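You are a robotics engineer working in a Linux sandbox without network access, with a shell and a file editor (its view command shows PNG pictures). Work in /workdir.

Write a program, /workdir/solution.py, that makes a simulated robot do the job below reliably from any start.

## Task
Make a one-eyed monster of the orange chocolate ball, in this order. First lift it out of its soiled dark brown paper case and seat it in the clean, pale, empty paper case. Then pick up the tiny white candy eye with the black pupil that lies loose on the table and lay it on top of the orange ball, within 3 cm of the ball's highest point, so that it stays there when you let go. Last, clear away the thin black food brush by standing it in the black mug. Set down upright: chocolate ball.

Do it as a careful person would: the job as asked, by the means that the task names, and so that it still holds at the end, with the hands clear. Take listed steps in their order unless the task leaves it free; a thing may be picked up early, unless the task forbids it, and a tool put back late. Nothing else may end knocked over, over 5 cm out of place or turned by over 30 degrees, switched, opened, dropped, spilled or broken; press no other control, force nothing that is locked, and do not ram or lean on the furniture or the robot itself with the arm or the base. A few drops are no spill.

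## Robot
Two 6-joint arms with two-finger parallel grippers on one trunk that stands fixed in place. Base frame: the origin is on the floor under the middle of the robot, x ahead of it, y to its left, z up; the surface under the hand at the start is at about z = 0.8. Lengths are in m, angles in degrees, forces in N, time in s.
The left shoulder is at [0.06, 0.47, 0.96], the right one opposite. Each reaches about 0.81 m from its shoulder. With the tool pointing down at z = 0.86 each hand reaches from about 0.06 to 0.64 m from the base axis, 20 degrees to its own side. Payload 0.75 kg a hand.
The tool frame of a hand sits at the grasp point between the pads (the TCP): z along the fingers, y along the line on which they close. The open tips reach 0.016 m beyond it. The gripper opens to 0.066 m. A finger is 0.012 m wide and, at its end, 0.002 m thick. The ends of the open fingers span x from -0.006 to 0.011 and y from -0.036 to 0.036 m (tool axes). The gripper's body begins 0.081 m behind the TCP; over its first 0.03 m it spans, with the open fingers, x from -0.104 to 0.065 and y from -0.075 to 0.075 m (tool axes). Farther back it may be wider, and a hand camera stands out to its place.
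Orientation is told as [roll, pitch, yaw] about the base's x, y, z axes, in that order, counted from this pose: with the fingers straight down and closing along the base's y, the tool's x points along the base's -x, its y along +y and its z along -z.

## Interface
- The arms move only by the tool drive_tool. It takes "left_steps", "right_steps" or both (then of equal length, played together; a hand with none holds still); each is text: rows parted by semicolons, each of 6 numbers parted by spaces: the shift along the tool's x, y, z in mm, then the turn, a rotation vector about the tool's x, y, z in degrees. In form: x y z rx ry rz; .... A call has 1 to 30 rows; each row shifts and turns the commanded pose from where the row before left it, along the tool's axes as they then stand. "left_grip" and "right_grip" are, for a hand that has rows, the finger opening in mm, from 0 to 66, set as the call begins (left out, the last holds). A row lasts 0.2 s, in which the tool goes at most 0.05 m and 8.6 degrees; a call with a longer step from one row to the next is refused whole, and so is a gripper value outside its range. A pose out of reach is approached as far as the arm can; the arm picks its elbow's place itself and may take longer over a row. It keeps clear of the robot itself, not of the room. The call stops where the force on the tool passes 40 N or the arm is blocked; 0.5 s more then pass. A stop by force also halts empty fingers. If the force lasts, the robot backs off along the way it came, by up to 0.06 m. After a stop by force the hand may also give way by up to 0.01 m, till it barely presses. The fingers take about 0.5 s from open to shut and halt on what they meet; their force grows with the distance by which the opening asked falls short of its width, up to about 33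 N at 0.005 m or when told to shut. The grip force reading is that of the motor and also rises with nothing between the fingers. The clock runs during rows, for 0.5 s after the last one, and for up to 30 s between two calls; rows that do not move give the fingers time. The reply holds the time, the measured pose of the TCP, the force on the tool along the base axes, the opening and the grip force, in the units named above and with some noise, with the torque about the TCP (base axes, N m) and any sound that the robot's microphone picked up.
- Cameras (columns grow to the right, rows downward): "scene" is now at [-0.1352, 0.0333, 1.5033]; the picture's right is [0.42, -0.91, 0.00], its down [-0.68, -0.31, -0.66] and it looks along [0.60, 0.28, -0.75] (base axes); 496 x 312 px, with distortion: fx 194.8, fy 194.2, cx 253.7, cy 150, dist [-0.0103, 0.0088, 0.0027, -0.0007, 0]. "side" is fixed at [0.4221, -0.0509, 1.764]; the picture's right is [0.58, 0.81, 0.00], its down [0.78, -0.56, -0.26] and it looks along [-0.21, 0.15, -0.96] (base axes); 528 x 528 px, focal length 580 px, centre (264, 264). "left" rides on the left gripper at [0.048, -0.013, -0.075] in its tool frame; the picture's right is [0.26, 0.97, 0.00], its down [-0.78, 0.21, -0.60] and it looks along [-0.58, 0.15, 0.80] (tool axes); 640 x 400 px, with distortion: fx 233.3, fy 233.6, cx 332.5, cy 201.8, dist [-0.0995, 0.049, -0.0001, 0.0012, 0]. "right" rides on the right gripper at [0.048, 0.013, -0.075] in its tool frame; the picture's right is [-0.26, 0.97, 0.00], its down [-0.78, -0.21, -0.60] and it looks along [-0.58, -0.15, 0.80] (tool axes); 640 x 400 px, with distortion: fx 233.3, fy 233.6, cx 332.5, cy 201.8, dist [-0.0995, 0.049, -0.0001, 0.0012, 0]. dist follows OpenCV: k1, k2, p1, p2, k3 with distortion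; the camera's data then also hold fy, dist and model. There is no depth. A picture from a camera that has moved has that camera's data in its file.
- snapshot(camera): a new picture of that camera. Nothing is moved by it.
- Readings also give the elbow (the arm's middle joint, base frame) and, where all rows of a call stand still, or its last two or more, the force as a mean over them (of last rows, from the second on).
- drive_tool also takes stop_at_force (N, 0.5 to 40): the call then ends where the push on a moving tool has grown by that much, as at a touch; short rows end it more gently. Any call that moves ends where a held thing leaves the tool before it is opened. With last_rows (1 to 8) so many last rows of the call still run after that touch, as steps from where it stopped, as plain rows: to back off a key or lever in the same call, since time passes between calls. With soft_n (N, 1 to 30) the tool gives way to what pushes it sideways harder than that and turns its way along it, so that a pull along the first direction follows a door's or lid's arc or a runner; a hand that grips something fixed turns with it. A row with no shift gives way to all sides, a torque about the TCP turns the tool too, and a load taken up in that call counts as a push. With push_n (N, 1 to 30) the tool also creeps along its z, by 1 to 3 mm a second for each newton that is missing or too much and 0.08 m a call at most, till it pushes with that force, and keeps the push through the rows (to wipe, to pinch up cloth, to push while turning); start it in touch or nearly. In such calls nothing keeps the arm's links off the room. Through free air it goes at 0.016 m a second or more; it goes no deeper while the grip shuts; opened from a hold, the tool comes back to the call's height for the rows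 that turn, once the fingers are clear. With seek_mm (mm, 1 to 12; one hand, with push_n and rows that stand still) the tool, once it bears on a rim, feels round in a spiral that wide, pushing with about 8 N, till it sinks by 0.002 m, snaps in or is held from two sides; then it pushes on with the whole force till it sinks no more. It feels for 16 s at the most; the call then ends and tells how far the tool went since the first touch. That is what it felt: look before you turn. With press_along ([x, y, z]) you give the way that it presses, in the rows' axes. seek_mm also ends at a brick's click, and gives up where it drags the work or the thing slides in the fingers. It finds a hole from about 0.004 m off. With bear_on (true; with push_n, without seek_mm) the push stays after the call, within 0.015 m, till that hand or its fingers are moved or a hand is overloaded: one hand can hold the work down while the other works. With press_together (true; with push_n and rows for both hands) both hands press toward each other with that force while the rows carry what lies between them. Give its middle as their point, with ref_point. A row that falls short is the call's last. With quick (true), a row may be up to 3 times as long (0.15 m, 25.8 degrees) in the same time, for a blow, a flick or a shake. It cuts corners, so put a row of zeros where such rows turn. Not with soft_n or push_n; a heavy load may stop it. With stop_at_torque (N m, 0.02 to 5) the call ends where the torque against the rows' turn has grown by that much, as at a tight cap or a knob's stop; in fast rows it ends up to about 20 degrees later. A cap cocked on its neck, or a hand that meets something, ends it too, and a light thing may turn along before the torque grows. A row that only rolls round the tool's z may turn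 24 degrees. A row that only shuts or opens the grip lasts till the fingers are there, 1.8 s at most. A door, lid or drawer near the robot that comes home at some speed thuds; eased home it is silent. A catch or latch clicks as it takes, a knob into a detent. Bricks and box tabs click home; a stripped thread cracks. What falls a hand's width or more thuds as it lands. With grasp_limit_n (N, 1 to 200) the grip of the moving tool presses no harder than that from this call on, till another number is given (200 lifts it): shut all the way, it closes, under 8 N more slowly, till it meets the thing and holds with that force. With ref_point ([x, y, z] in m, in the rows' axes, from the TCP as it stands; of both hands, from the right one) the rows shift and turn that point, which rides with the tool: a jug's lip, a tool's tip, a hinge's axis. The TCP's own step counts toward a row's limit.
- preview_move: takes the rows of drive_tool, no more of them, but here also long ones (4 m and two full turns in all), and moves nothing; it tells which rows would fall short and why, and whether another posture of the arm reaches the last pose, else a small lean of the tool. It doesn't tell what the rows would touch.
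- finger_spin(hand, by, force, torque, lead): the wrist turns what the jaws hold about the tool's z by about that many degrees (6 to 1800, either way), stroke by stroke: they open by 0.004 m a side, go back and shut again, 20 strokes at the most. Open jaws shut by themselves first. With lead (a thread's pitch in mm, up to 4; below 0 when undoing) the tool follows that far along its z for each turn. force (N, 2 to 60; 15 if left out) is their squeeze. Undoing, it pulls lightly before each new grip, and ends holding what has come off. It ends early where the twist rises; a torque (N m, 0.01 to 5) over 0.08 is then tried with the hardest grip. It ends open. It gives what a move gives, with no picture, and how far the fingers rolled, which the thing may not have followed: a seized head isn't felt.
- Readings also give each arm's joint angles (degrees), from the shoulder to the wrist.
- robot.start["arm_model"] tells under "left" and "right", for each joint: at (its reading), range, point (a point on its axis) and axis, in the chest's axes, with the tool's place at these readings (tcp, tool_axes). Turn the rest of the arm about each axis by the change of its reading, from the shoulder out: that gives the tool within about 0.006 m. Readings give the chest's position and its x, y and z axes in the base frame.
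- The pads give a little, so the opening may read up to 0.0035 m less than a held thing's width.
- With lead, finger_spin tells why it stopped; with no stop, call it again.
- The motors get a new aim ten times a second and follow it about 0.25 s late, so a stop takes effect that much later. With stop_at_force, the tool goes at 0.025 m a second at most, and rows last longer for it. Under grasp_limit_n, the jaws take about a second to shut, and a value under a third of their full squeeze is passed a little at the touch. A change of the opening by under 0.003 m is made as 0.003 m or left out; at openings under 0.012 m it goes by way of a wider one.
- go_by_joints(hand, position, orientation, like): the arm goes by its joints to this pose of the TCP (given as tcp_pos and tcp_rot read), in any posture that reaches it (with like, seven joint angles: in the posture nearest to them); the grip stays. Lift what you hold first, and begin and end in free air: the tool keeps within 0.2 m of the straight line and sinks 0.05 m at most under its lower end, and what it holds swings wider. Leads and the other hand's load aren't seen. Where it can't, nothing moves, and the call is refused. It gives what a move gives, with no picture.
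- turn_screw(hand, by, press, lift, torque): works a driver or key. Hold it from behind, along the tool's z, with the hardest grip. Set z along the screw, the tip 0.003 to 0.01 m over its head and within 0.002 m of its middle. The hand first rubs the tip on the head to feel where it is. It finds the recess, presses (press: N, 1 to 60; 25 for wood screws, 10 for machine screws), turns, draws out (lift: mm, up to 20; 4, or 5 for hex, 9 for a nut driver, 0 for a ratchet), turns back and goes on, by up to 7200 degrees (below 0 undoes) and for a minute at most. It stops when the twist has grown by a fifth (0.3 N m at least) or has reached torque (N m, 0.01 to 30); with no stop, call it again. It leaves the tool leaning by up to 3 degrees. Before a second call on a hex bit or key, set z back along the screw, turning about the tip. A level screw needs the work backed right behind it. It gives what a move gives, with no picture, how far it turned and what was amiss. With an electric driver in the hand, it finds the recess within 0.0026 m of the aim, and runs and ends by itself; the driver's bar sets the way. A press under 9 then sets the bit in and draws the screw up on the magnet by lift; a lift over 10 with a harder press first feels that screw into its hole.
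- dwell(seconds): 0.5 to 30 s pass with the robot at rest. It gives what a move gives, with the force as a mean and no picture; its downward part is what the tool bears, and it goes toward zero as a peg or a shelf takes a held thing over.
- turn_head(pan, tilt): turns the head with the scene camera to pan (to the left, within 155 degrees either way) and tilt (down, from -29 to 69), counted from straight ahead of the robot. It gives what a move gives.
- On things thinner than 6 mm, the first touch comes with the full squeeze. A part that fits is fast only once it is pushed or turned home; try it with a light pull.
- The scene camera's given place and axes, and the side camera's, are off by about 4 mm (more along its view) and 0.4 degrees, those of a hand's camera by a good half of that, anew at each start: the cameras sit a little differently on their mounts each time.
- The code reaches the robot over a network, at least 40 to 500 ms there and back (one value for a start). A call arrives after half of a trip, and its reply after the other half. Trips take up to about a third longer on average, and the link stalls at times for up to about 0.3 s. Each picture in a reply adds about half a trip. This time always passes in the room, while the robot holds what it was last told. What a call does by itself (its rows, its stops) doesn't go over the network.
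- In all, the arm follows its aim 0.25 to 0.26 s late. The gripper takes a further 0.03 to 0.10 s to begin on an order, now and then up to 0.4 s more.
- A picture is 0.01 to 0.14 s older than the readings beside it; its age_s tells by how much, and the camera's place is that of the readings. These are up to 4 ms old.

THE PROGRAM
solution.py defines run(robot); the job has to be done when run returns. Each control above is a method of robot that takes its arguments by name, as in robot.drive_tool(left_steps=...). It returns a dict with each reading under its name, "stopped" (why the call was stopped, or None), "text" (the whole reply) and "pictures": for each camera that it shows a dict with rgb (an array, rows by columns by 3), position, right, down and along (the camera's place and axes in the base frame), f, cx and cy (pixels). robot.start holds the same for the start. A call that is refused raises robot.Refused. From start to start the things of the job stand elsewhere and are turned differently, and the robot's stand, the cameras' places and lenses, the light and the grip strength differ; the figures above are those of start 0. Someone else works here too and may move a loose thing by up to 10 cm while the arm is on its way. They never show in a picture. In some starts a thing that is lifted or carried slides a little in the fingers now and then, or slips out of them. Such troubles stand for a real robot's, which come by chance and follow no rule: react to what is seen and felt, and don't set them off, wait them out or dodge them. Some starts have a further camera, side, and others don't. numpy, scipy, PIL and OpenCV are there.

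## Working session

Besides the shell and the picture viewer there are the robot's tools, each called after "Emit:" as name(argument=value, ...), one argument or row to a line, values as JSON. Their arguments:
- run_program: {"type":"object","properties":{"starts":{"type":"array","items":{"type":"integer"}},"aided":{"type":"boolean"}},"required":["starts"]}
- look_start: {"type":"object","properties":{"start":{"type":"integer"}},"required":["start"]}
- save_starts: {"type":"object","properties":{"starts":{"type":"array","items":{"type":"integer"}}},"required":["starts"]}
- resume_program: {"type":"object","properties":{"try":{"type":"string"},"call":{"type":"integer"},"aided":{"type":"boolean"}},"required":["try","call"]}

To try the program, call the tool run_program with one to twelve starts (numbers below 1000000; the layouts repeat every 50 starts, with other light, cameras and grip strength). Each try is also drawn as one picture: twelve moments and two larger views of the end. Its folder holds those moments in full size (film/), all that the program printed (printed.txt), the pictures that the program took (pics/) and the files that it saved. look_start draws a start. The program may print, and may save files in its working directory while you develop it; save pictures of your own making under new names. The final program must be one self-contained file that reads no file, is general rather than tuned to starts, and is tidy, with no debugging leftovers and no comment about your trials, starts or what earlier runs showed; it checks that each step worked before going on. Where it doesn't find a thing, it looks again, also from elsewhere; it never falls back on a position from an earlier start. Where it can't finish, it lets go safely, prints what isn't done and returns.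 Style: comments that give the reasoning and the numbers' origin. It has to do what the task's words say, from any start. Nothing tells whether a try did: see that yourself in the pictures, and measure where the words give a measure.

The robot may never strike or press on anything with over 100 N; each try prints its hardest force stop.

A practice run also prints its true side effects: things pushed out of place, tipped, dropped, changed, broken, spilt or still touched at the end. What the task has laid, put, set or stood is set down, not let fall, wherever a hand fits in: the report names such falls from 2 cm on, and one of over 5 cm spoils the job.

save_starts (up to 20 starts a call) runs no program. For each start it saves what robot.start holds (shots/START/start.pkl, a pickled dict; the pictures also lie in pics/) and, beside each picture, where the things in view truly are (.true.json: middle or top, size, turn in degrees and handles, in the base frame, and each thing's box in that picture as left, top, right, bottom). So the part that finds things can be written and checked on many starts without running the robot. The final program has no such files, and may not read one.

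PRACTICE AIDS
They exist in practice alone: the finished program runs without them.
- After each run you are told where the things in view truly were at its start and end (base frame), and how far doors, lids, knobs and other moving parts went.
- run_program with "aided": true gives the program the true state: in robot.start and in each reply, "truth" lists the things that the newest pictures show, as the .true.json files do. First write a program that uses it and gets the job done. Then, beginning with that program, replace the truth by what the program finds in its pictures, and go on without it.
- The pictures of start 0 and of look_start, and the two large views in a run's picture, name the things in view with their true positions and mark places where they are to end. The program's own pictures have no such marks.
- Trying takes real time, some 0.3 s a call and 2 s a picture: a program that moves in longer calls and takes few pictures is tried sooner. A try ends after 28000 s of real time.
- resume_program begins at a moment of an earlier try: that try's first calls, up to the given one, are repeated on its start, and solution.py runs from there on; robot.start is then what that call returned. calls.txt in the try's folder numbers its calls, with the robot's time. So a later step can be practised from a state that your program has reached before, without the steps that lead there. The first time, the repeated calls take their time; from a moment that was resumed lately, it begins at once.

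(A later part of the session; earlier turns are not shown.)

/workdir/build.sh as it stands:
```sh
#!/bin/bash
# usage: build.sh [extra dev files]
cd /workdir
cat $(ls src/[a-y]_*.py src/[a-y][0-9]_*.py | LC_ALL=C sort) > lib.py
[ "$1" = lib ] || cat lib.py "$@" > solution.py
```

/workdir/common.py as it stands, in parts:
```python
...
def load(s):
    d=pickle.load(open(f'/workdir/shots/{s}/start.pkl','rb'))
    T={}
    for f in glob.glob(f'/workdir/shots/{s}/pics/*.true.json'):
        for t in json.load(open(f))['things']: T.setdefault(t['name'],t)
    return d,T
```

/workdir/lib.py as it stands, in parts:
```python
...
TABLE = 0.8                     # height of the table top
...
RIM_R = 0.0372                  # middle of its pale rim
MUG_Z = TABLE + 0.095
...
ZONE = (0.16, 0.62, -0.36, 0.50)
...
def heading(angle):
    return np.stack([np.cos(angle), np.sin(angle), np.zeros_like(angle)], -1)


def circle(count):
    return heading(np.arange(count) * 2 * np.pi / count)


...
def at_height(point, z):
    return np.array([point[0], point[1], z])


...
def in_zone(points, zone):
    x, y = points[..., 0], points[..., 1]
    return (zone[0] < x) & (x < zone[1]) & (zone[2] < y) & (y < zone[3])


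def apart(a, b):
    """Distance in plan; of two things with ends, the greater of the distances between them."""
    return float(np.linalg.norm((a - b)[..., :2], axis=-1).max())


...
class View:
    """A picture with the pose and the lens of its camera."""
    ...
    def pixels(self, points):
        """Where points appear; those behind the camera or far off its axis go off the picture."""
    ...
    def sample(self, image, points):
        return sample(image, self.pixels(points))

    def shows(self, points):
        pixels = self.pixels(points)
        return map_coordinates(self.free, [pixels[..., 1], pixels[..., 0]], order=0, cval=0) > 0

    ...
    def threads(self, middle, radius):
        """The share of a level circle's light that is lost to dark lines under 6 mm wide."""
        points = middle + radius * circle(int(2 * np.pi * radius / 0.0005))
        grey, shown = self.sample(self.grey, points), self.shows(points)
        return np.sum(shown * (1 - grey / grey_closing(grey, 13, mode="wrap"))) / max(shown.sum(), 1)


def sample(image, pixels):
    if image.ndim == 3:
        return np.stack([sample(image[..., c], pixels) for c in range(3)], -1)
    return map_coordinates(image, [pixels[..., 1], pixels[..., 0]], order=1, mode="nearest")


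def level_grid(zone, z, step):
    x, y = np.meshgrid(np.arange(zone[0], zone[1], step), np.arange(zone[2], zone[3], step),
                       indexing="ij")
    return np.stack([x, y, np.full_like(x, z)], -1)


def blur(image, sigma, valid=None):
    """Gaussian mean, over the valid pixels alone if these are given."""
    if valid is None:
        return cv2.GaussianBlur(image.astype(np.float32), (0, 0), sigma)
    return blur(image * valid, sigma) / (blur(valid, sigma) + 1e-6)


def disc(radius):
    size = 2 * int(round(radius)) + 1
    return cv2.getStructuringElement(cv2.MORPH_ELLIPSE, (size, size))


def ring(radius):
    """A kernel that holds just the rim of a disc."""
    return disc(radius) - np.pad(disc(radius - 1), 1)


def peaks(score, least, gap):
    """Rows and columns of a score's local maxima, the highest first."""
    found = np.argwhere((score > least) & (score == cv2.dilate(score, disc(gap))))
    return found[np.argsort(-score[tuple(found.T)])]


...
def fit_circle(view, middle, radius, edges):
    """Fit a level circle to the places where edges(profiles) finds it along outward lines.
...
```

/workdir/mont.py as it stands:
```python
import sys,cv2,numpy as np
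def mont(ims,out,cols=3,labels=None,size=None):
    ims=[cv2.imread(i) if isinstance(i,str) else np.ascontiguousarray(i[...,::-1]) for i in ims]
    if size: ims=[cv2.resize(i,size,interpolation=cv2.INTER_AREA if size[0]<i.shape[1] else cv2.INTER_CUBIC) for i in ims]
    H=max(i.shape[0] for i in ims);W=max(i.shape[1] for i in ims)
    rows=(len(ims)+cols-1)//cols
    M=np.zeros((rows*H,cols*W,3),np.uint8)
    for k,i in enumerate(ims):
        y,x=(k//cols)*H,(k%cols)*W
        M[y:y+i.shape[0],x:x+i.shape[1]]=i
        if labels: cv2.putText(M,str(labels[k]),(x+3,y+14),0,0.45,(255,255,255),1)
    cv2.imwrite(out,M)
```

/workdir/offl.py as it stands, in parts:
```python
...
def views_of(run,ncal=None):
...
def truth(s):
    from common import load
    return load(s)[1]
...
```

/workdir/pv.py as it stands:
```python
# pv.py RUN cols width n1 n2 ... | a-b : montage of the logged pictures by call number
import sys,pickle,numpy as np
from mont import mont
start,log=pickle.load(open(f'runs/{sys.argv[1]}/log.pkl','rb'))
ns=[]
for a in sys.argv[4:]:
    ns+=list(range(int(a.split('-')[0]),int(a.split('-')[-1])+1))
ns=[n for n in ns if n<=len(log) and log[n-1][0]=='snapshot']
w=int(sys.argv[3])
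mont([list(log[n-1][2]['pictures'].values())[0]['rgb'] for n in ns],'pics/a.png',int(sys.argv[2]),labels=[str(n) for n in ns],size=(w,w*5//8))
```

View /workdir/pics/a.png

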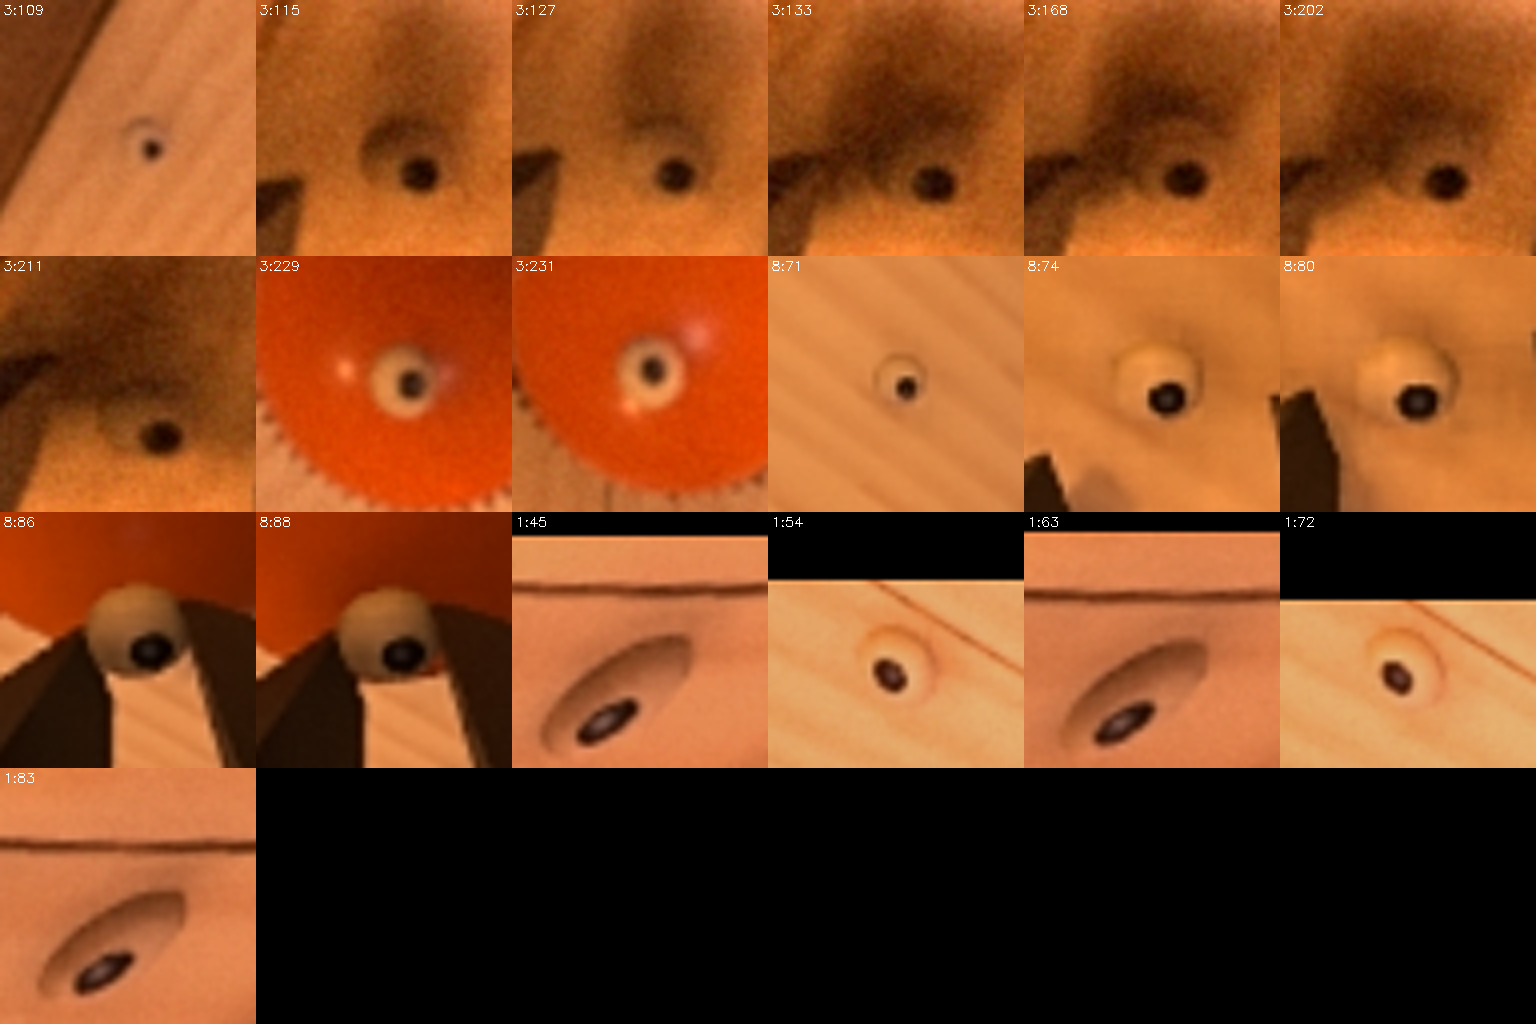

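```bash
cd /workdir; head -8 runs/012_start3/out.txt; python pv.py 012_start3 3 530 247 248 250 268 270 272 274 36 ; python lg.py 012_start3 0 400 | grep -i mug
```

```text
 32 # cal 0.0006321959410559134
 32 # found ball 5 5 [432.52 -85.81 833.  ]
 32 # found clean case 5 8 [397.99  72.18 829.  ]
 32 # found mug 2 2 [395.3  247.91 895.  ]
 32 # found eye 4 4 [ 252.23 -101.23  804.  ]
 32 # found brush 5 5 [311.99  95.89 803.   327.66 -56.31 803.  ]
 34 # head [ -6.39  -5.79   0.    -9.76  -5.66   0.   -16.18  -5.54   0.  ]
 34 # plan ball right 25.0 0.7073938456715376
```

View /workdir/pics/a.png

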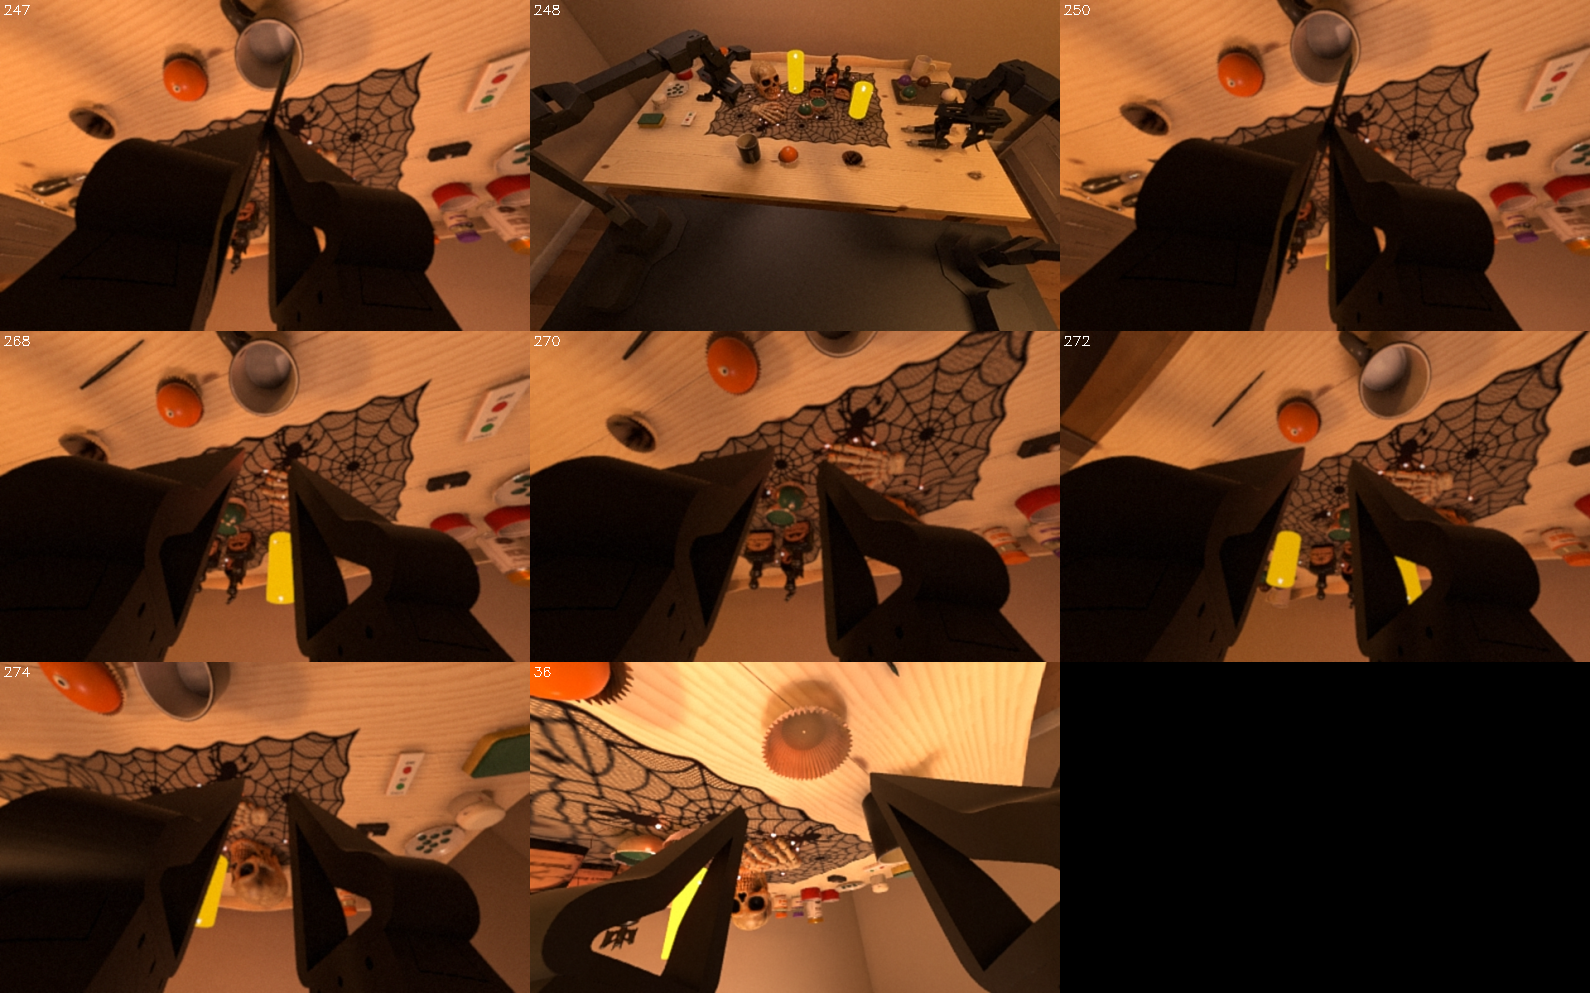

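```bash
cd /workdir; cat common.py | head -30; cat > allv.py <<'E'
from offl import *
from common import load
def start_views(ss=range(40)):
    for s in ss:
        st,T=load(s)
        for c,p in st['pictures'].items():
            if c in('scene',):
                v=View(p); v.cam=c; v.n=0; v.run='s%d'%s; v.arm=None; v.truth=T; yield v
def run_views(runs):
    for run in runs:
        V,arms,start=views_of(run); T={t['name']:t for t in start.get('truth',[])}
        for v in V:
            T={**T,**v.truth}; v.truth=T; v.run=run; yield v
E
cat > t24.py <<'E'
from allv import *
rows=[]
import itertools
for v in itertools.chain(run_views(['006_start1','006_start26','008_start3','008_start8','010_start1','012_start1','012_start3','012_start8']),start_views()):
    if 'mug' not in v.truth: continue
    if v.run=='012_start3' and v.n>300: continue
    m=np.array(v.truth['mug']['centre'])
    step = 0.001; zone=ZONE
    grid = level_grid(np.add(zone, [-0.05, 0.05, -0.05, 0.05]), MUG_Z, step)
    plan, valid = v.plan(np.log(v.rgb @ np.float32([0, 1, 1.5]) + 10), grid)
    ridge = cv2.morphologyEx(blur(plan, 0.8), cv2.MORPH_TOPHAT, disc(0.004 / step))
    kernel = ring(RIM_R / step)
    votes = cv2.filter2D(np.minimum(ridge / 0.2, 1) * valid, -1, kernel / kernel.sum())
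    got=False
    wood=np.median(v.rgb[(v.free>0)&(np.abs(v.grey/v.wood()-1)<0.05)],0)
    for r, c in peaks(votes * in_zone(grid, zone).astype(np.float32), 0.2, 15)[:8]:
        middle, shown, fitting = fit_circle(v, grid[r, c], RIM_R, rim_edges)
        if fitting<0.25: continue
        body = np.vstack([at_height(middle, z) + 0.025 * circle(12) for z in (TABLE + 0.02, TABLE + 0.05)])
        body = v.sample(v.rgb, body[v.shows(body)])
        if not len(body): continue
        ins=middle+np.vstack([0.015*circle(12),0.028*circle(24)]); ins=v.sample(v.rgb,ins[v.shows(ins)])
        if not len(ins): continue
        ok=apart(middle,m)<0.025; got|=ok
        rows.append((ok,v.run,v.n,v.cam,votes[r,c],shown,fitting,*(np.median(body,0)/wood),*(np.median(ins,0)/wood),v.threads(middle,0.025),middle))
    sh=v.shows(at_height(m,MUG_Z)+RIM_R*circle(36)).mean()
    if not got and sh>0.6: print('missed',v.run,v.n,v.cam,round(sh,2))
pickle.dump(rows,open('mugrows.pkl','wb'))
for ok in (True,False):
    A=np.array([r[4:-1] for r in rows if r[0]==ok]); print(ok,len(A)); print(np.percentile(A,[0,5,50,95,100],axis=0))
E
time python t24.py
```

```text
import pickle, json, glob, os, numpy as np
def load(s):
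    d=pickle.load(open(f'/workdir/shots/{s}/start.pkl','rb'))
    T={}
    for f in glob.glob(f'/workdir/shots/{s}/pics/*.true.json'):
        for t in json.load(open(f))['things']: T.setdefault(t['name'],t)
    return d,T
missed 006_start26 10 left 0.75
missed 006_start26 14 left 1.0
missed 006_start26 16 left 0.75
missed 008_start3 24 left 0.72
missed 012_start3 23 left 0.72
missed 012_start3 34 scene 1.0
missed 012_start3 37 scene 1.0
missed 012_start3 40 scene 1.0
missed 012_start3 71 scene 1.0
missed 012_start3 74 scene 1.0
missed 012_start3 110 scene 1.0
missed 012_start3 121 right 1.0
missed 012_start3 125 scene 1.0
missed 012_start3 139 right 1.0
missed 012_start3 143 scene 1.0
missed 012_start3 157 right 1.0
missed 012_start3 161 scene 1.0
missed 012_start3 174 right 1.0
missed 012_start3 178 scene 1.0
missed 012_start3 190 right 1.0
missed 012_start3 194 scene 1.0
missed 012_start3 234 scene 1.0
missed 012_start3 248 scene 1.0
missed 012_start3 251 scene 1.0
missed 012_start3 253 scene 1.0
missed 012_start3 272 left 1.0
missed 012_start3 277 scene 1.0
missed 012_start3 290 scene 1.0
missed 012_start3 293 scene 1.0
missed 012_start3 296 scene 1.0
missed 012_start3 299 scene 1.0
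missed 012_start8 34 scene 1.0
missed 012_start8 37 scene 1.0
missed 012_start8 40 scene 1.0
missed 012_start8 72 scene 1.0
missed 012_start8 144 left 0.69
missed 012_start8 149 scene 1.0
missed 012_start8 167 scene 1.0
missed 012_start8 175 scene 1.0
missed 012_start8 184 scene 1.0
missed s0 0 scene 1.0
missed s3 0 scene 1.0
missed s7 0 scene 1.0
missed s8 0 scene 1.0
missed s9 0 scene 1.0
missed s10 0 scene 1.0
missed s14 0 scene 1.0
missed s15 0 scene 1.0
missed s18 0 scene 1.0
missed s20 0 scene 1.0
missed s21 0 scene 1.0
missed s23 0 scene 1.0
missed s27 0 scene 1.0
missed s30 0 scene 1.0
missed s32 0 scene 1.0
missed s35 0 scene 1.0
True 100
[[0.38 0.3  0.25 0.16 0.1  0.04 0.28 0.25 0.17 0.  ]
 [0.45 0.59 0.41 0.19 0.15 0.08 0.32 0.28 0.22 0.  ]
 [0.69 1.   0.68 0.24 0.2  0.13 0.45 0.44 0.42 0.  ]
 [0.89 1.   0.88 0.48 0.5  0.67 0.66 0.67 0.56 0.02]
 [1.   1.   0.91 0.51 0.54 0.73 0.76 0.79 0.76 0.03]]
False 1826
[[0.3  0.4  0.25 0.07 0.04 0.   0.06 0.03 0.01 0.  ]
 [0.38 0.76 0.25 0.35 0.3  0.13 0.31 0.27 0.19 0.01]
 [0.56 1.   0.33 0.62 0.54 0.55 0.53 0.45 0.43 0.05]
 [0.69 1.   0.44 1.   0.99 1.02 0.73 0.61 0.6  0.11]
 [0.91 1.   0.78 1.49 1.63 1.69 1.   1.34 0.88 0.18]]
real	0m58.556s
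user	0m57.797s
sys	0m1.442s
```

```bash
cd /workdir; python -c "
from common import load
for s in (0,3): print(load(s)[1]['mug'])
"; sed -i 's/<0.025; got/<0.036; got/' t24.py; python t24.py; cat > t25.py <<'E'
import pickle,numpy as np
np.set_printoptions(precision=2,suppress=True,linewidth=200)
rows=pickle.load(open('mugrows.pkl','rb'))
print('false with a good fit')
for r in rows:
    if not r[0] and r[6]>max(0.3,0.55*r[5]): print(r[1:4],np.array(r[4:-1]),r[-1])
print('true with a poor fit or light body')
for r in rows:
    if r[0] and (r[6]<max(0.3,0.55*r[5]) or r[7]>0.42): print(r[1:4],np.array(r[4:-1]),r[-1])
E
python t25.py
```

```text
{'name': 'mug', 'centre': [0.373, 0.266, 0.847], 'size': [0.116, 0.078, 0.095], 'yaw': 5.0, 'tilt': 0, 'foot_top_z': [0.8, 0.895], 'handles': [[0.426, 0.271, 0.855]], 'box': [373, 244, 439, 306]}
{'name': 'mug', 'centre': [0.38, 0.238, 0.847], 'size': [0.116, 0.078, 0.095], 'yaw': -156.0, 'tilt': 0, 'foot_top_z': [0.8, 0.895], 'handles': [[0.331, 0.215, 0.855]], 'box': [309, 407, 374, 495]}
missed 006_start26 16 left 0.75
missed 008_start3 24 left 0.72
missed 012_start3 23 left 0.72
missed 012_start3 110 scene 1.0
missed 012_start3 121 right 1.0
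missed 012_start3 125 scene 1.0
missed 012_start3 139 right 1.0
missed 012_start3 143 scene 1.0
missed 012_start3 157 right 1.0
missed 012_start3 161 scene 1.0
missed 012_start3 174 right 1.0
missed 012_start3 178 scene 1.0
missed 012_start3 190 right 1.0
missed 012_start3 194 scene 1.0
missed 012_start3 272 left 1.0
missed 012_start8 144 left 0.69
missed 012_start8 175 scene 1.0
missed s0 0 scene 1.0
missed s9 0 scene 1.0
missed s15 0 scene 1.0
missed s21 0 scene 1.0
missed s30 0 scene 1.0
True 136
[[0.38 0.3  0.25 0.16 0.1  0.04 0.28 0.25 0.17 0.  ]
 [0.44 0.61 0.39 0.19 0.15 0.08 0.32 0.28 0.22 0.  ]
 [0.67 1.   0.66 0.24 0.2  0.13 0.47 0.44 0.42 0.  ]
 [0.89 1.   0.87 0.46 0.48 0.66 0.69 0.7  0.63 0.02]
 [1.   1.   0.91 0.51 0.54 0.73 0.76 0.8  0.78 0.03]]
False 1790
[[0.3  0.4  0.25 0.07 0.04 0.   0.06 0.03 0.01 0.  ]
 [0.38 0.76 0.25 0.4  0.34 0.16 0.31 0.27 0.18 0.01]
 [0.56 1.   0.33 0.62 0.54 0.55 0.53 0.45 0.43 0.05]
 [0.69 1.   0.42 1.   0.99 1.02 0.74 0.61 0.59 0.11]
 [0.82 1.   0.62 1.49 1.63 1.69 1.   1.34 0.88 0.18]]
false with a good fit
('006_start26', 6, 'left') [0.56 1.   0.56 1.   0.99 1.02 0.58 0.56 0.59 0.07] [0.51 0.41 0.9 ]
('008_start3', 37, 'right') [0.58 0.6  0.33 1.   0.51 0.24 0.57 0.43 0.45 0.1 ] [ 0.45 -0.11  0.9 ]
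('s15', 0, 'scene') [0.63 1.   0.62 0.21 0.17 0.1  0.61 0.61 0.56 0.  ] [0.42 0.4  0.9 ]
true with a poor fit or light body
('012_start3', 71, 'scene') [0.53 1.   0.52 0.27 0.25 0.18 0.58 0.58 0.52 0.  ] [0.41 0.25 0.9 ]
('012_start3', 234, 'scene') [0.41 1.   0.39 0.23 0.2  0.16 0.37 0.35 0.3  0.  ] [0.41 0.25 0.9 ]
('012_start3', 247, 'left') [0.52 1.   0.49 0.51 0.54 0.73 0.41 0.39 0.41 0.01] [0.39 0.25 0.9 ]
('012_start3', 250, 'left') [0.59 1.   0.6  0.48 0.5  0.67 0.41 0.39 0.42 0.02] [0.39 0.25 0.9 ]
('012_start3', 251, 'scene') [0.53 1.   0.52 0.26 0.23 0.16 0.66 0.69 0.57 0.  ] [0.41 0.25 0.9 ]
('012_start3', 253, 'scene') [0.44 1.   0.39 0.25 0.23 0.15 0.36 0.33 0.3  0.  ] [0.41 0.25 0.9 ]
('012_start3', 268, 'left') [0.56 0.94 0.58 0.51 0.52 0.7  0.5  0.48 0.47 0.02] [0.39 0.25 0.9 ]
('012_start3', 277, 'scene') [0.48 1.   0.47 0.23 0.19 0.12 0.37 0.33 0.28 0.  ] [0.41 0.25 0.9 ]
('012_start3', 289, 'left') [0.55 1.   0.58 0.49 0.51 0.7  0.41 0.39 0.43 0.02] [0.39 0.25 0.9 ]
('012_start3', 292, 'left') [0.61 0.99 0.59 0.46 0.48 0.65 0.45 0.43 0.45 0.02] [0.39 0.25 0.9 ]
('012_start3', 295, 'left') [0.6  0.88 0.5  0.48 0.51 0.68 0.43 0.4  0.46 0.02] [0.39 0.25 0.9 ]
('012_start3', 298, 'left') [0.61 0.9  0.53 0.49 0.5  0.68 0.44 0.41 0.45 0.02] [0.39 0.25 0.9 ]
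('012_start3', 299, 'scene') [0.54 1.   0.53 0.25 0.21 0.13 0.68 0.7  0.6  0.  ] [0.41 0.25 0.9 ]
('012_start8', 103, 'scene') [0.55 1.   0.54 0.2  0.17 0.09 0.38 0.34 0.24 0.  ] [0.41 0.2  0.9 ]
('012_start8', 103, 'scene') [0.38 1.   0.25 0.18 0.15 0.07 0.32 0.28 0.22 0.01] [0.41 0.18 0.9 ]
('012_start8', 116, 'left') [0.62 1.   0.61 0.46 0.48 0.66 0.47 0.47 0.5  0.02] [0.4  0.19 0.9 ]
('012_start8', 119, 'left') [0.69 1.   0.65 0.44 0.47 0.63 0.44 0.46 0.47 0.03] [0.4  0.19 0.9 ]
('012_start8', 122, 'left') [0.69 1.   0.75 0.43 0.46 0.65 0.45 0.43 0.46 0.02] [0.4  0.19 0.9 ]
('012_start8', 125, 'left') [0.69 1.   0.68 0.44 0.47 0.64 0.45 0.44 0.45 0.03] [0.4  0.19 0.9 ]
('012_start8', 142, 'left') [0.67 1.   0.74 0.47 0.48 0.64 0.45 0.44 0.48 0.02] [0.4  0.19 0.9 ]
('012_start8', 149, 'scene') [0.54 1.   0.5  0.2  0.16 0.09 0.37 0.32 0.23 0.  ] [0.41 0.2  0.9 ]
('012_start8', 161, 'left') [0.67 1.   0.64 0.46 0.48 0.67 0.45 0.43 0.47 0.02] [0.4  0.19 0.9 ]
('012_start8', 164, 'left') [0.71 1.   0.8  0.43 0.45 0.6  0.45 0.45 0.49 0.02] [0.4  0.19 0.9 ]
('012_start8', 167, 'scene') [0.56 1.   0.47 0.23 0.19 0.1  0.5  0.48 0.35 0.  ] [0.41 0.2  0.9 ]
('s1', 0, 'scene') [0.49 1.   0.45 0.21 0.16 0.1  0.35 0.32 0.21 0.01] [0.46 0.21 0.9 ]
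('s2', 0, 'scene') [0.45 1.   0.42 0.23 0.18 0.12 0.29 0.27 0.23 0.01] [0.46 0.25 0.9 ]
('s2', 0, 'scene') [0.4  1.   0.25 0.32 0.31 0.38 0.32 0.3  0.26 0.  ] [0.46 0.22 0.9 ]
('s3', 0, 'scene') [0.5  1.   0.44 0.27 0.23 0.19 0.46 0.43 0.45 0.  ] [0.41 0.25 0.9 ]
('s6', 0, 'scene') [0.63 1.   0.47 0.25 0.23 0.13 0.76 0.79 0.76 0.  ] [0.47 0.27 0.9 ]
('s11', 0, 'scene') [0.55 1.   0.44 0.21 0.18 0.11 0.5  0.5  0.52 0.  ] [0.48 0.29 0.9 ]
('s17', 0, 'scene') [0.45 1.   0.47 0.25 0.21 0.15 0.37 0.33 0.31 0.  ] [0.39 0.17 0.9 ]
('s20', 0, 'scene') [0.39 1.   0.38 0.34 0.32 0.28 0.71 0.74 0.69 0.  ] [0.37 0.24 0.9 ]
('s27', 0, 'scene') [0.51 1.   0.41 0.23 0.2  0.12 0.72 0.8  0.78 0.  ] [0.49 0.23 0.9 ]
('s28', 0, 'scene') [0.54 1.   0.53 0.19 0.15 0.09 0.5  0.49 0.44 0.  ] [0.42 0.19 0.9 ]
('s29', 0, 'scene') [0.51 1.   0.45 0.28 0.23 0.16 0.53 0.52 0.45 0.  ] [0.43 0.23 0.9 ]
('s31', 0, 'scene') [0.54 1.   0.51 0.23 0.2  0.13 0.32 0.28 0.22 0.01] [0.41 0.24 0.9 ]
('s34', 0, 'scene') [0.41 1.   0.37 0.19 0.15 0.08 0.42 0.38 0.33 0.  ] [0.42 0.23 0.9 ]
('s36', 0, 'scene') [0.59 1.   0.52 0.23 0.19 0.13 0.41 0.36 0.28 0.  ] [0.48 0.2  0.9 ]
('s39', 0, 'scene') [0.57 1.   0.54 0.23 0.19 0.12 0.45 0.43 0.36 0.  ] [0.4  0.31 0.9 ]
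```

```bash
cd /workdir; cat > t25.py <<'E'
import pickle,numpy as np
np.set_printoptions(precision=2,suppress=True,linewidth=200)
rows=pickle.load(open('mugrows.pkl','rb'))
for r in rows:
    if not r[0] and r[6]>max(0.3,0.37*r[5]) and r[7]<0.62 and r[13]<0.04: print(r[1:4],np.array(r[4:-1]),r[-1])
E
python t25.py; cat > t26.py <<'E'
from allv import *
ims=[];lab=[]
want={'012_start3':(247,268,272,274,248,23),'012_start8':(116,142,144,175),'006_start26':(16,)}
for run,ns in want.items():
  for v in run_views([run]):
    if v.n in ns:
        t=v.truth['mug']; m=np.array(t['centre']); m=at_height(m-0.019*heading(np.radians(t['yaw'])),MUG_Z)
        u=v.pixels(m).astype(int); r=int(0.07*v.f/np.linalg.norm(m-v.place))+6
        im=np.pad(v.rgb,((r+99,r),(r,r),(0,0)))[u[1]+99:u[1]+99+2*r,u[0]:u[0]+2*r]
        im=np.clip(im*240/np.percentile(im,99),0,255)
        ims.append(cv2.resize(im.astype(np.uint8),(256,256),interpolation=cv2.INTER_CUBIC)); lab.append(run[-1]+':'+str(v.n))
mont(ims,'pics/a.png',6,labels=lab,size=(256,256))
E
python t26.py
```

```text
('006_start1', 6, 'left') [0.43 1.   0.38 0.56 0.5  0.52 0.57 0.5  0.51 0.04] [0.56 0.38 0.9 ]
('006_start26', 8, 'left') [0.61 1.   0.42 0.48 0.39 0.35 0.73 0.61 0.54 0.03] [0.61 0.22 0.9 ]
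('006_start26', 14, 'left') [0.57 1.   0.42 0.55 0.51 0.56 0.45 0.43 0.48 0.04] [0.53 0.35 0.9 ]
('006_start26', 21, 'right') [0.49 0.82 0.33 0.59 0.46 0.45 0.52 0.36 0.31 0.02] [ 0.61 -0.01  0.9 ]
('006_start26', 25, 'right') [0.64 1.   0.44 0.56 0.47 0.46 0.66 0.47 0.38 0.03] [0.57 0.11 0.9 ]
('006_start26', 32, 'right') [0.56 0.96 0.36 0.49 0.44 0.5  0.61 0.5  0.41 0.01] [0.59 0.1  0.9 ]
('006_start26', 64, 'left') [0.7  1.   0.4  0.53 0.47 0.47 0.46 0.38 0.36 0.04] [0.59 0.07 0.9 ]
('006_start26', 74, 'left') [0.57 0.97 0.38 0.46 0.42 0.47 0.31 0.37 0.32 0.03] [0.57 0.1  0.9 ]
('008_start3', 7, 'right') [0.63 1.   0.48 0.56 0.49 0.52 0.43 0.33 0.28 0.03] [ 0.55 -0.03  0.9 ]
('008_start3', 9, 'right') [0.63 1.   0.38 0.59 0.5  0.55 0.47 0.34 0.32 0.04] [ 0.57 -0.03  0.9 ]
('008_start3', 11, 'right') [0.68 1.   0.41 0.54 0.48 0.5  0.38 0.3  0.27 0.04] [ 0.57 -0.05  0.9 ]
('008_start3', 11, 'right') [0.58 0.8  0.35 0.44 0.41 0.41 0.25 0.29 0.24 0.02] [0.58 0.02 0.9 ]
('008_start3', 13, 'right') [0.67 1.   0.41 0.61 0.52 0.54 0.73 0.57 0.47 0.04] [0.53 0.1  0.9 ]
('008_start3', 22, 'left') [0.57 1.   0.39 0.53 0.5  0.51 0.43 0.39 0.34 0.03] [0.55 0.02 0.9 ]
('008_start3', 24, 'left') [0.55 1.   0.42 0.35 0.23 0.15 0.64 0.53 0.46 0.04] [0.55 0.2  0.9 ]
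('008_start3', 26, 'left') [0.58 0.97 0.38 0.39 0.33 0.31 0.7  0.6  0.57 0.03] [0.55 0.22 0.9 ]
('008_start3', 26, 'left') [0.56 0.93 0.39 0.39 0.32 0.29 0.32 0.32 0.22 0.03] [0.57 0.11 0.9 ]
('008_start8', 7, 'right') [0.66 0.87 0.37 0.51 0.46 0.54 0.6  0.49 0.39 0.04] [0.53 0.09 0.9 ]
('008_start8', 11, 'right') [0.65 0.93 0.41 0.45 0.42 0.49 0.23 0.28 0.24 0.03] [ 0.58 -0.02  0.9 ]
('008_start8', 17, 'right') [0.63 1.   0.39 0.32 0.28 0.31 0.37 0.32 0.36 0.04] [ 0.56 -0.02  0.9 ]
('008_start8', 20, 'left') [0.46 1.   0.38 0.49 0.45 0.5  0.49 0.45 0.46 0.04] [0.57 0.31 0.9 ]
('008_start8', 22, 'left') [0.57 0.74 0.33 0.46 0.42 0.35 0.51 0.43 0.37 0.03] [0.5  0.18 0.9 ]
('008_start8', 22, 'left') [0.56 1.   0.38 0.49 0.44 0.47 0.43 0.37 0.33 0.02] [ 0.55 -0.02  0.9 ]
('008_start8', 24, 'left') [0.63 1.   0.42 0.48 0.43 0.46 0.47 0.38 0.35 0.04] [0.51 0.18 0.9 ]
('008_start8', 24, 'left') [0.63 1.   0.38 0.57 0.53 0.53 0.68 0.54 0.41 0.03] [0.55 0.13 0.9 ]
('008_start8', 24, 'left') [0.61 1.   0.45 0.57 0.46 0.46 0.74 0.59 0.47 0.02] [0.57 0.15 0.9 ]
('008_start8', 26, 'left') [0.65 1.   0.42 0.35 0.3  0.29 0.48 0.36 0.26 0.04] [0.52 0.2  0.9 ]
('008_start8', 32, 'left') [0.61 1.   0.43 0.39 0.32 0.3  0.67 0.51 0.42 0.03] [0.59 0.22 0.9 ]
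('008_start8', 32, 'left') [0.59 1.   0.38 0.48 0.41 0.42 0.52 0.41 0.31 0.03] [0.55 0.24 0.9 ]
('010_start1', 8, 'right') [0.6  1.   0.4  0.6  0.45 0.44 0.5  0.38 0.33 0.03] [ 0.61 -0.04  0.9 ]
('010_start1', 21, 'left') [0.53 1.   0.41 0.5  0.43 0.34 0.68 0.51 0.37 0.03] [0.55 0.18 0.9 ]
('010_start1', 21, 'left') [0.52 1.   0.38 0.6  0.53 0.53 0.77 0.64 0.5  0.03] [0.58 0.17 0.9 ]
('010_start1', 21, 'left') [0.49 0.86 0.33 0.49 0.44 0.42 0.54 0.43 0.35 0.03] [0.53 0.19 0.9 ]
('010_start1', 23, 'left') [0.54 1.   0.44 0.62 0.54 0.55 0.64 0.49 0.39 0.04] [0.57 0.18 0.9 ]
('010_start1', 25, 'left') [0.55 0.87 0.35 0.49 0.4  0.38 0.55 0.43 0.38 0.03] [0.56 0.23 0.9 ]
('010_start1', 25, 'left') [0.53 1.   0.4  0.6  0.5  0.48 0.69 0.59 0.52 0.04] [0.59 0.18 0.9 ]
('012_start1', 21, 'left') [0.6  1.   0.42 0.56 0.49 0.46 0.76 0.57 0.41 0.03] [0.55 0.18 0.9 ]
('012_start1', 23, 'left') [0.51 1.   0.44 0.6  0.53 0.55 0.61 0.47 0.39 0.04] [0.57 0.18 0.9 ]
('012_start1', 25, 'left') [0.56 0.88 0.33 0.57 0.5  0.51 0.55 0.45 0.34 0.02] [0.56 0.23 0.9 ]
('012_start1', 25, 'left') [0.51 1.   0.39 0.42 0.32 0.29 0.77 0.64 0.56 0.03] [0.59 0.21 0.9 ]
('012_start1', 72, 'scene') [0.36 1.   0.38 0.19 0.17 0.12 0.3  0.31 0.11 0.01] [ 0.59 -0.17  0.9 ]
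('012_start1', 111, 'left') [0.56 0.82 0.34 0.55 0.5  0.48 0.58 0.48 0.41 0.02] [0.6  0.03 0.9 ]
('012_start3', 6, 'right') [0.63 1.   0.44 0.61 0.52 0.56 0.45 0.33 0.3  0.03] [ 0.55 -0.03  0.9 ]
('012_start3', 10, 'right') [0.65 1.   0.38 0.58 0.5  0.54 0.41 0.32 0.28 0.04] [ 0.58 -0.05  0.9 ]
('012_start3', 12, 'right') [0.63 1.   0.42 0.55 0.41 0.37 0.82 0.57 0.43 0.03] [0.55 0.11 0.9 ]
('012_start3', 16, 'right') [0.58 1.   0.38 0.46 0.4  0.46 0.39 0.3  0.32 0.04] [ 0.54 -0.04  0.9 ]
('012_start3', 21, 'left') [0.53 0.75 0.35 0.53 0.47 0.5  0.57 0.43 0.36 0.04] [0.51 0.19 0.9 ]
('012_start3', 23, 'left') [0.53 1.   0.42 0.59 0.48 0.38 0.74 0.58 0.51 0.03] [0.57 0.2  0.9 ]
('012_start3', 25, 'left') [0.62 1.   0.38 0.45 0.39 0.38 0.68 0.58 0.45 0.03] [0.57 0.22 0.9 ]
('012_start3', 25, 'left') [0.59 1.   0.42 0.41 0.37 0.34 0.69 0.6  0.53 0.03] [0.55 0.22 0.9 ]
('012_start3', 25, 'left') [0.57 0.95 0.38 0.4  0.33 0.29 0.32 0.31 0.22 0.02] [0.57 0.11 0.9 ]
('012_start3', 39, 'right') [0.59 1.   0.39 0.54 0.47 0.48 0.35 0.35 0.29 0.03] [ 0.52 -0.03  0.9 ]
('012_start3', 62, 'left') [0.54 0.73 0.31 0.56 0.49 0.49 0.85 0.68 0.56 0.04] [0.55 0.19 0.9 ]
('012_start3', 105, 'left') [0.59 0.75 0.35 0.48 0.44 0.45 0.52 0.44 0.3  0.03] [0.54 0.04 0.9 ]
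('012_start3', 121, 'right') [0.61 1.   0.42 0.5  0.42 0.42 0.48 0.38 0.32 0.03] [0.48 0.06 0.9 ]
('012_start3', 121, 'right') [0.48 1.   0.38 0.48 0.4  0.37 0.45 0.34 0.32 0.01] [0.58 0.12 0.9 ]
('012_start3', 139, 'right') [0.63 1.   0.47 0.52 0.46 0.46 0.47 0.36 0.31 0.03] [0.48 0.06 0.9 ]
('012_start3', 157, 'right') [0.51 1.   0.38 0.54 0.44 0.45 0.72 0.57 0.54 0.02] [0.52 0.09 0.9 ]
('012_start3', 174, 'right') [0.6  1.   0.41 0.5  0.43 0.42 0.49 0.36 0.3  0.03] [0.48 0.06 0.9 ]
('012_start3', 190, 'right') [0.6  1.   0.4  0.56 0.44 0.45 0.52 0.37 0.33 0.02] [0.48 0.06 0.9 ]
('012_start3', 231, 'left') [0.54 0.82 0.34 0.45 0.44 0.44 0.46 0.52 0.48 0.03] [0.59 0.05 0.9 ]
('012_start3', 231, 'left') [0.54 0.9  0.33 0.44 0.4  0.37 0.35 0.48 0.45 0.03] [0.61 0.05 0.9 ]
('012_start3', 272, 'left') [0.54 0.92 0.4  0.42 0.37 0.36 0.43 0.37 0.33 0.02] [0.57 0.03 0.9 ]
('012_start8', 6, 'right') [0.68 0.86 0.4  0.5  0.46 0.53 0.58 0.47 0.39 0.03] [0.53 0.09 0.9 ]
('012_start8', 10, 'right') [0.66 1.   0.48 0.43 0.43 0.49 0.22 0.28 0.23 0.02] [ 0.58 -0.02  0.9 ]
('012_start8', 21, 'left') [0.59 1.   0.38 0.41 0.27 0.21 0.71 0.58 0.48 0.02] [0.55 0.16 0.9 ]
('012_start8', 21, 'left') [0.57 1.   0.38 0.53 0.47 0.44 0.66 0.51 0.37 0.03] [0.52 0.13 0.9 ]
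('012_start8', 31, 'left') [0.62 1.   0.41 0.46 0.41 0.42 0.47 0.36 0.27 0.04] [0.55 0.25 0.9 ]
('012_start8', 31, 'left') [0.61 1.   0.38 0.33 0.22 0.15 0.6  0.49 0.4  0.04] [0.56 0.23 0.9 ]
('012_start8', 31, 'left') [0.58 1.   0.38 0.4  0.3  0.24 0.67 0.52 0.42 0.03] [0.58 0.22 0.9 ]
('012_start8', 34, 'scene') [0.43 1.   0.38 0.54 0.49 0.45 0.5  0.41 0.31 0.01] [0.5  0.15 0.9 ]
('012_start8', 37, 'scene') [0.43 1.   0.41 0.54 0.5  0.52 0.53 0.43 0.31 0.01] [0.5  0.15 0.9 ]
('012_start8', 103, 'scene') [0.5  1.   0.38 0.24 0.22 0.2  0.17 0.14 0.08 0.01] [0.38 0.11 0.9 ]
('012_start8', 126, 'scene') [0.43 1.   0.39 0.6  0.55 0.54 0.5  0.41 0.28 0.01] [0.5  0.15 0.9 ]
('s0', 0, 'scene') [0.58 1.   0.38 0.51 0.47 0.42 0.32 0.38 0.22 0.01] [0.59 0.05 0.9 ]
('s4', 0, 'scene') [0.46 1.   0.4  0.42 0.36 0.24 0.08 0.04 0.03 0.01] [ 0.58 -0.2   0.9 ]
('s5', 0, 'scene') [0.58 1.   0.38 0.61 0.65 0.72 0.24 0.18 0.1  0.02] [0.47 0.19 0.9 ]
('s10', 0, 'scene') [0.54 1.   0.42 0.46 0.42 0.45 0.32 0.35 0.26 0.01] [0.59 0.05 0.9 ]
('s15', 0, 'scene') [0.63 1.   0.62 0.21 0.17 0.1  0.61 0.61 0.56 0.  ] [0.42 0.4  0.9 ]
('s21', 0, 'scene') [0.62 1.   0.52 0.47 0.41 0.38 0.28 0.33 0.21 0.01] [0.59 0.1  0.9 ]
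('s21', 0, 'scene') [0.61 1.   0.42 0.61 0.59 0.52 0.49 0.44 0.32 0.04] [ 0.55 -0.15  0.9 ]
('s22', 0, 'scene') [0.54 1.   0.38 0.57 0.57 0.54 0.41 0.35 0.32 0.01] [0.52 0.17 0.9 ]
('s24', 0, 'scene') [0.63 1.   0.4  0.51 0.45 0.25 0.14 0.09 0.03 0.02] [ 0.51 -0.17  0.9 ]
('s25', 0, 'scene') [0.42 1.   0.38 0.51 0.5  0.52 0.36 0.37 0.24 0.  ] [0.59 0.05 0.9 ]
('s29', 0, 'scene') [0.48 1.   0.38 0.4  0.36 0.35 0.43 0.31 0.12 0.01] [0.19 0.37 0.9 ]
('s29', 0, 'scene') [0.48 1.   0.38 0.61 0.63 0.7  0.95 0.86 0.8  0.02] [0.59 0.2  0.9 ]
('s30', 0, 'scene') [0.6  1.   0.38 0.55 0.47 0.42 0.43 0.37 0.3  0.03] [0.51 0.04 0.9 ]
('s30', 0, 'scene') [0.6  1.   0.41 0.56 0.52 0.55 0.4  0.32 0.23 0.02] [0.52 0.15 0.9 ]
('s30', 0, 'scene') [0.57 1.   0.42 0.55 0.52 0.52 0.32 0.26 0.18 0.03] [0.52 0.08 0.9 ]
('s33', 0, 'scene') [0.64 1.   0.39 0.4  0.34 0.34 0.1  0.05 0.02 0.03] [ 0.55 -0.09  0.9 ]
('s33', 0, 'scene') [0.61 1.   0.45 0.41 0.39 0.42 0.26 0.3  0.21 0.01] [0.57 0.01 0.9 ]
('s37', 0, 'scene') [0.52 1.   0.4  0.49 0.45 0.46 0.32 0.37 0.24 0.  ] [0.57 0.09 0.9 ]
('s38', 0, 'scene') [0.43 1.   0.39 0.57 0.53 0.48 0.49 0.39 0.33 0.01] [0.5  0.19 0.9 ]
('s39', 0, 'scene') [0.47 1.   0.38 0.6  0.53 0.52 0.61 0.55 0.54 0.02] [0.57 0.11 0.9 ]
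```

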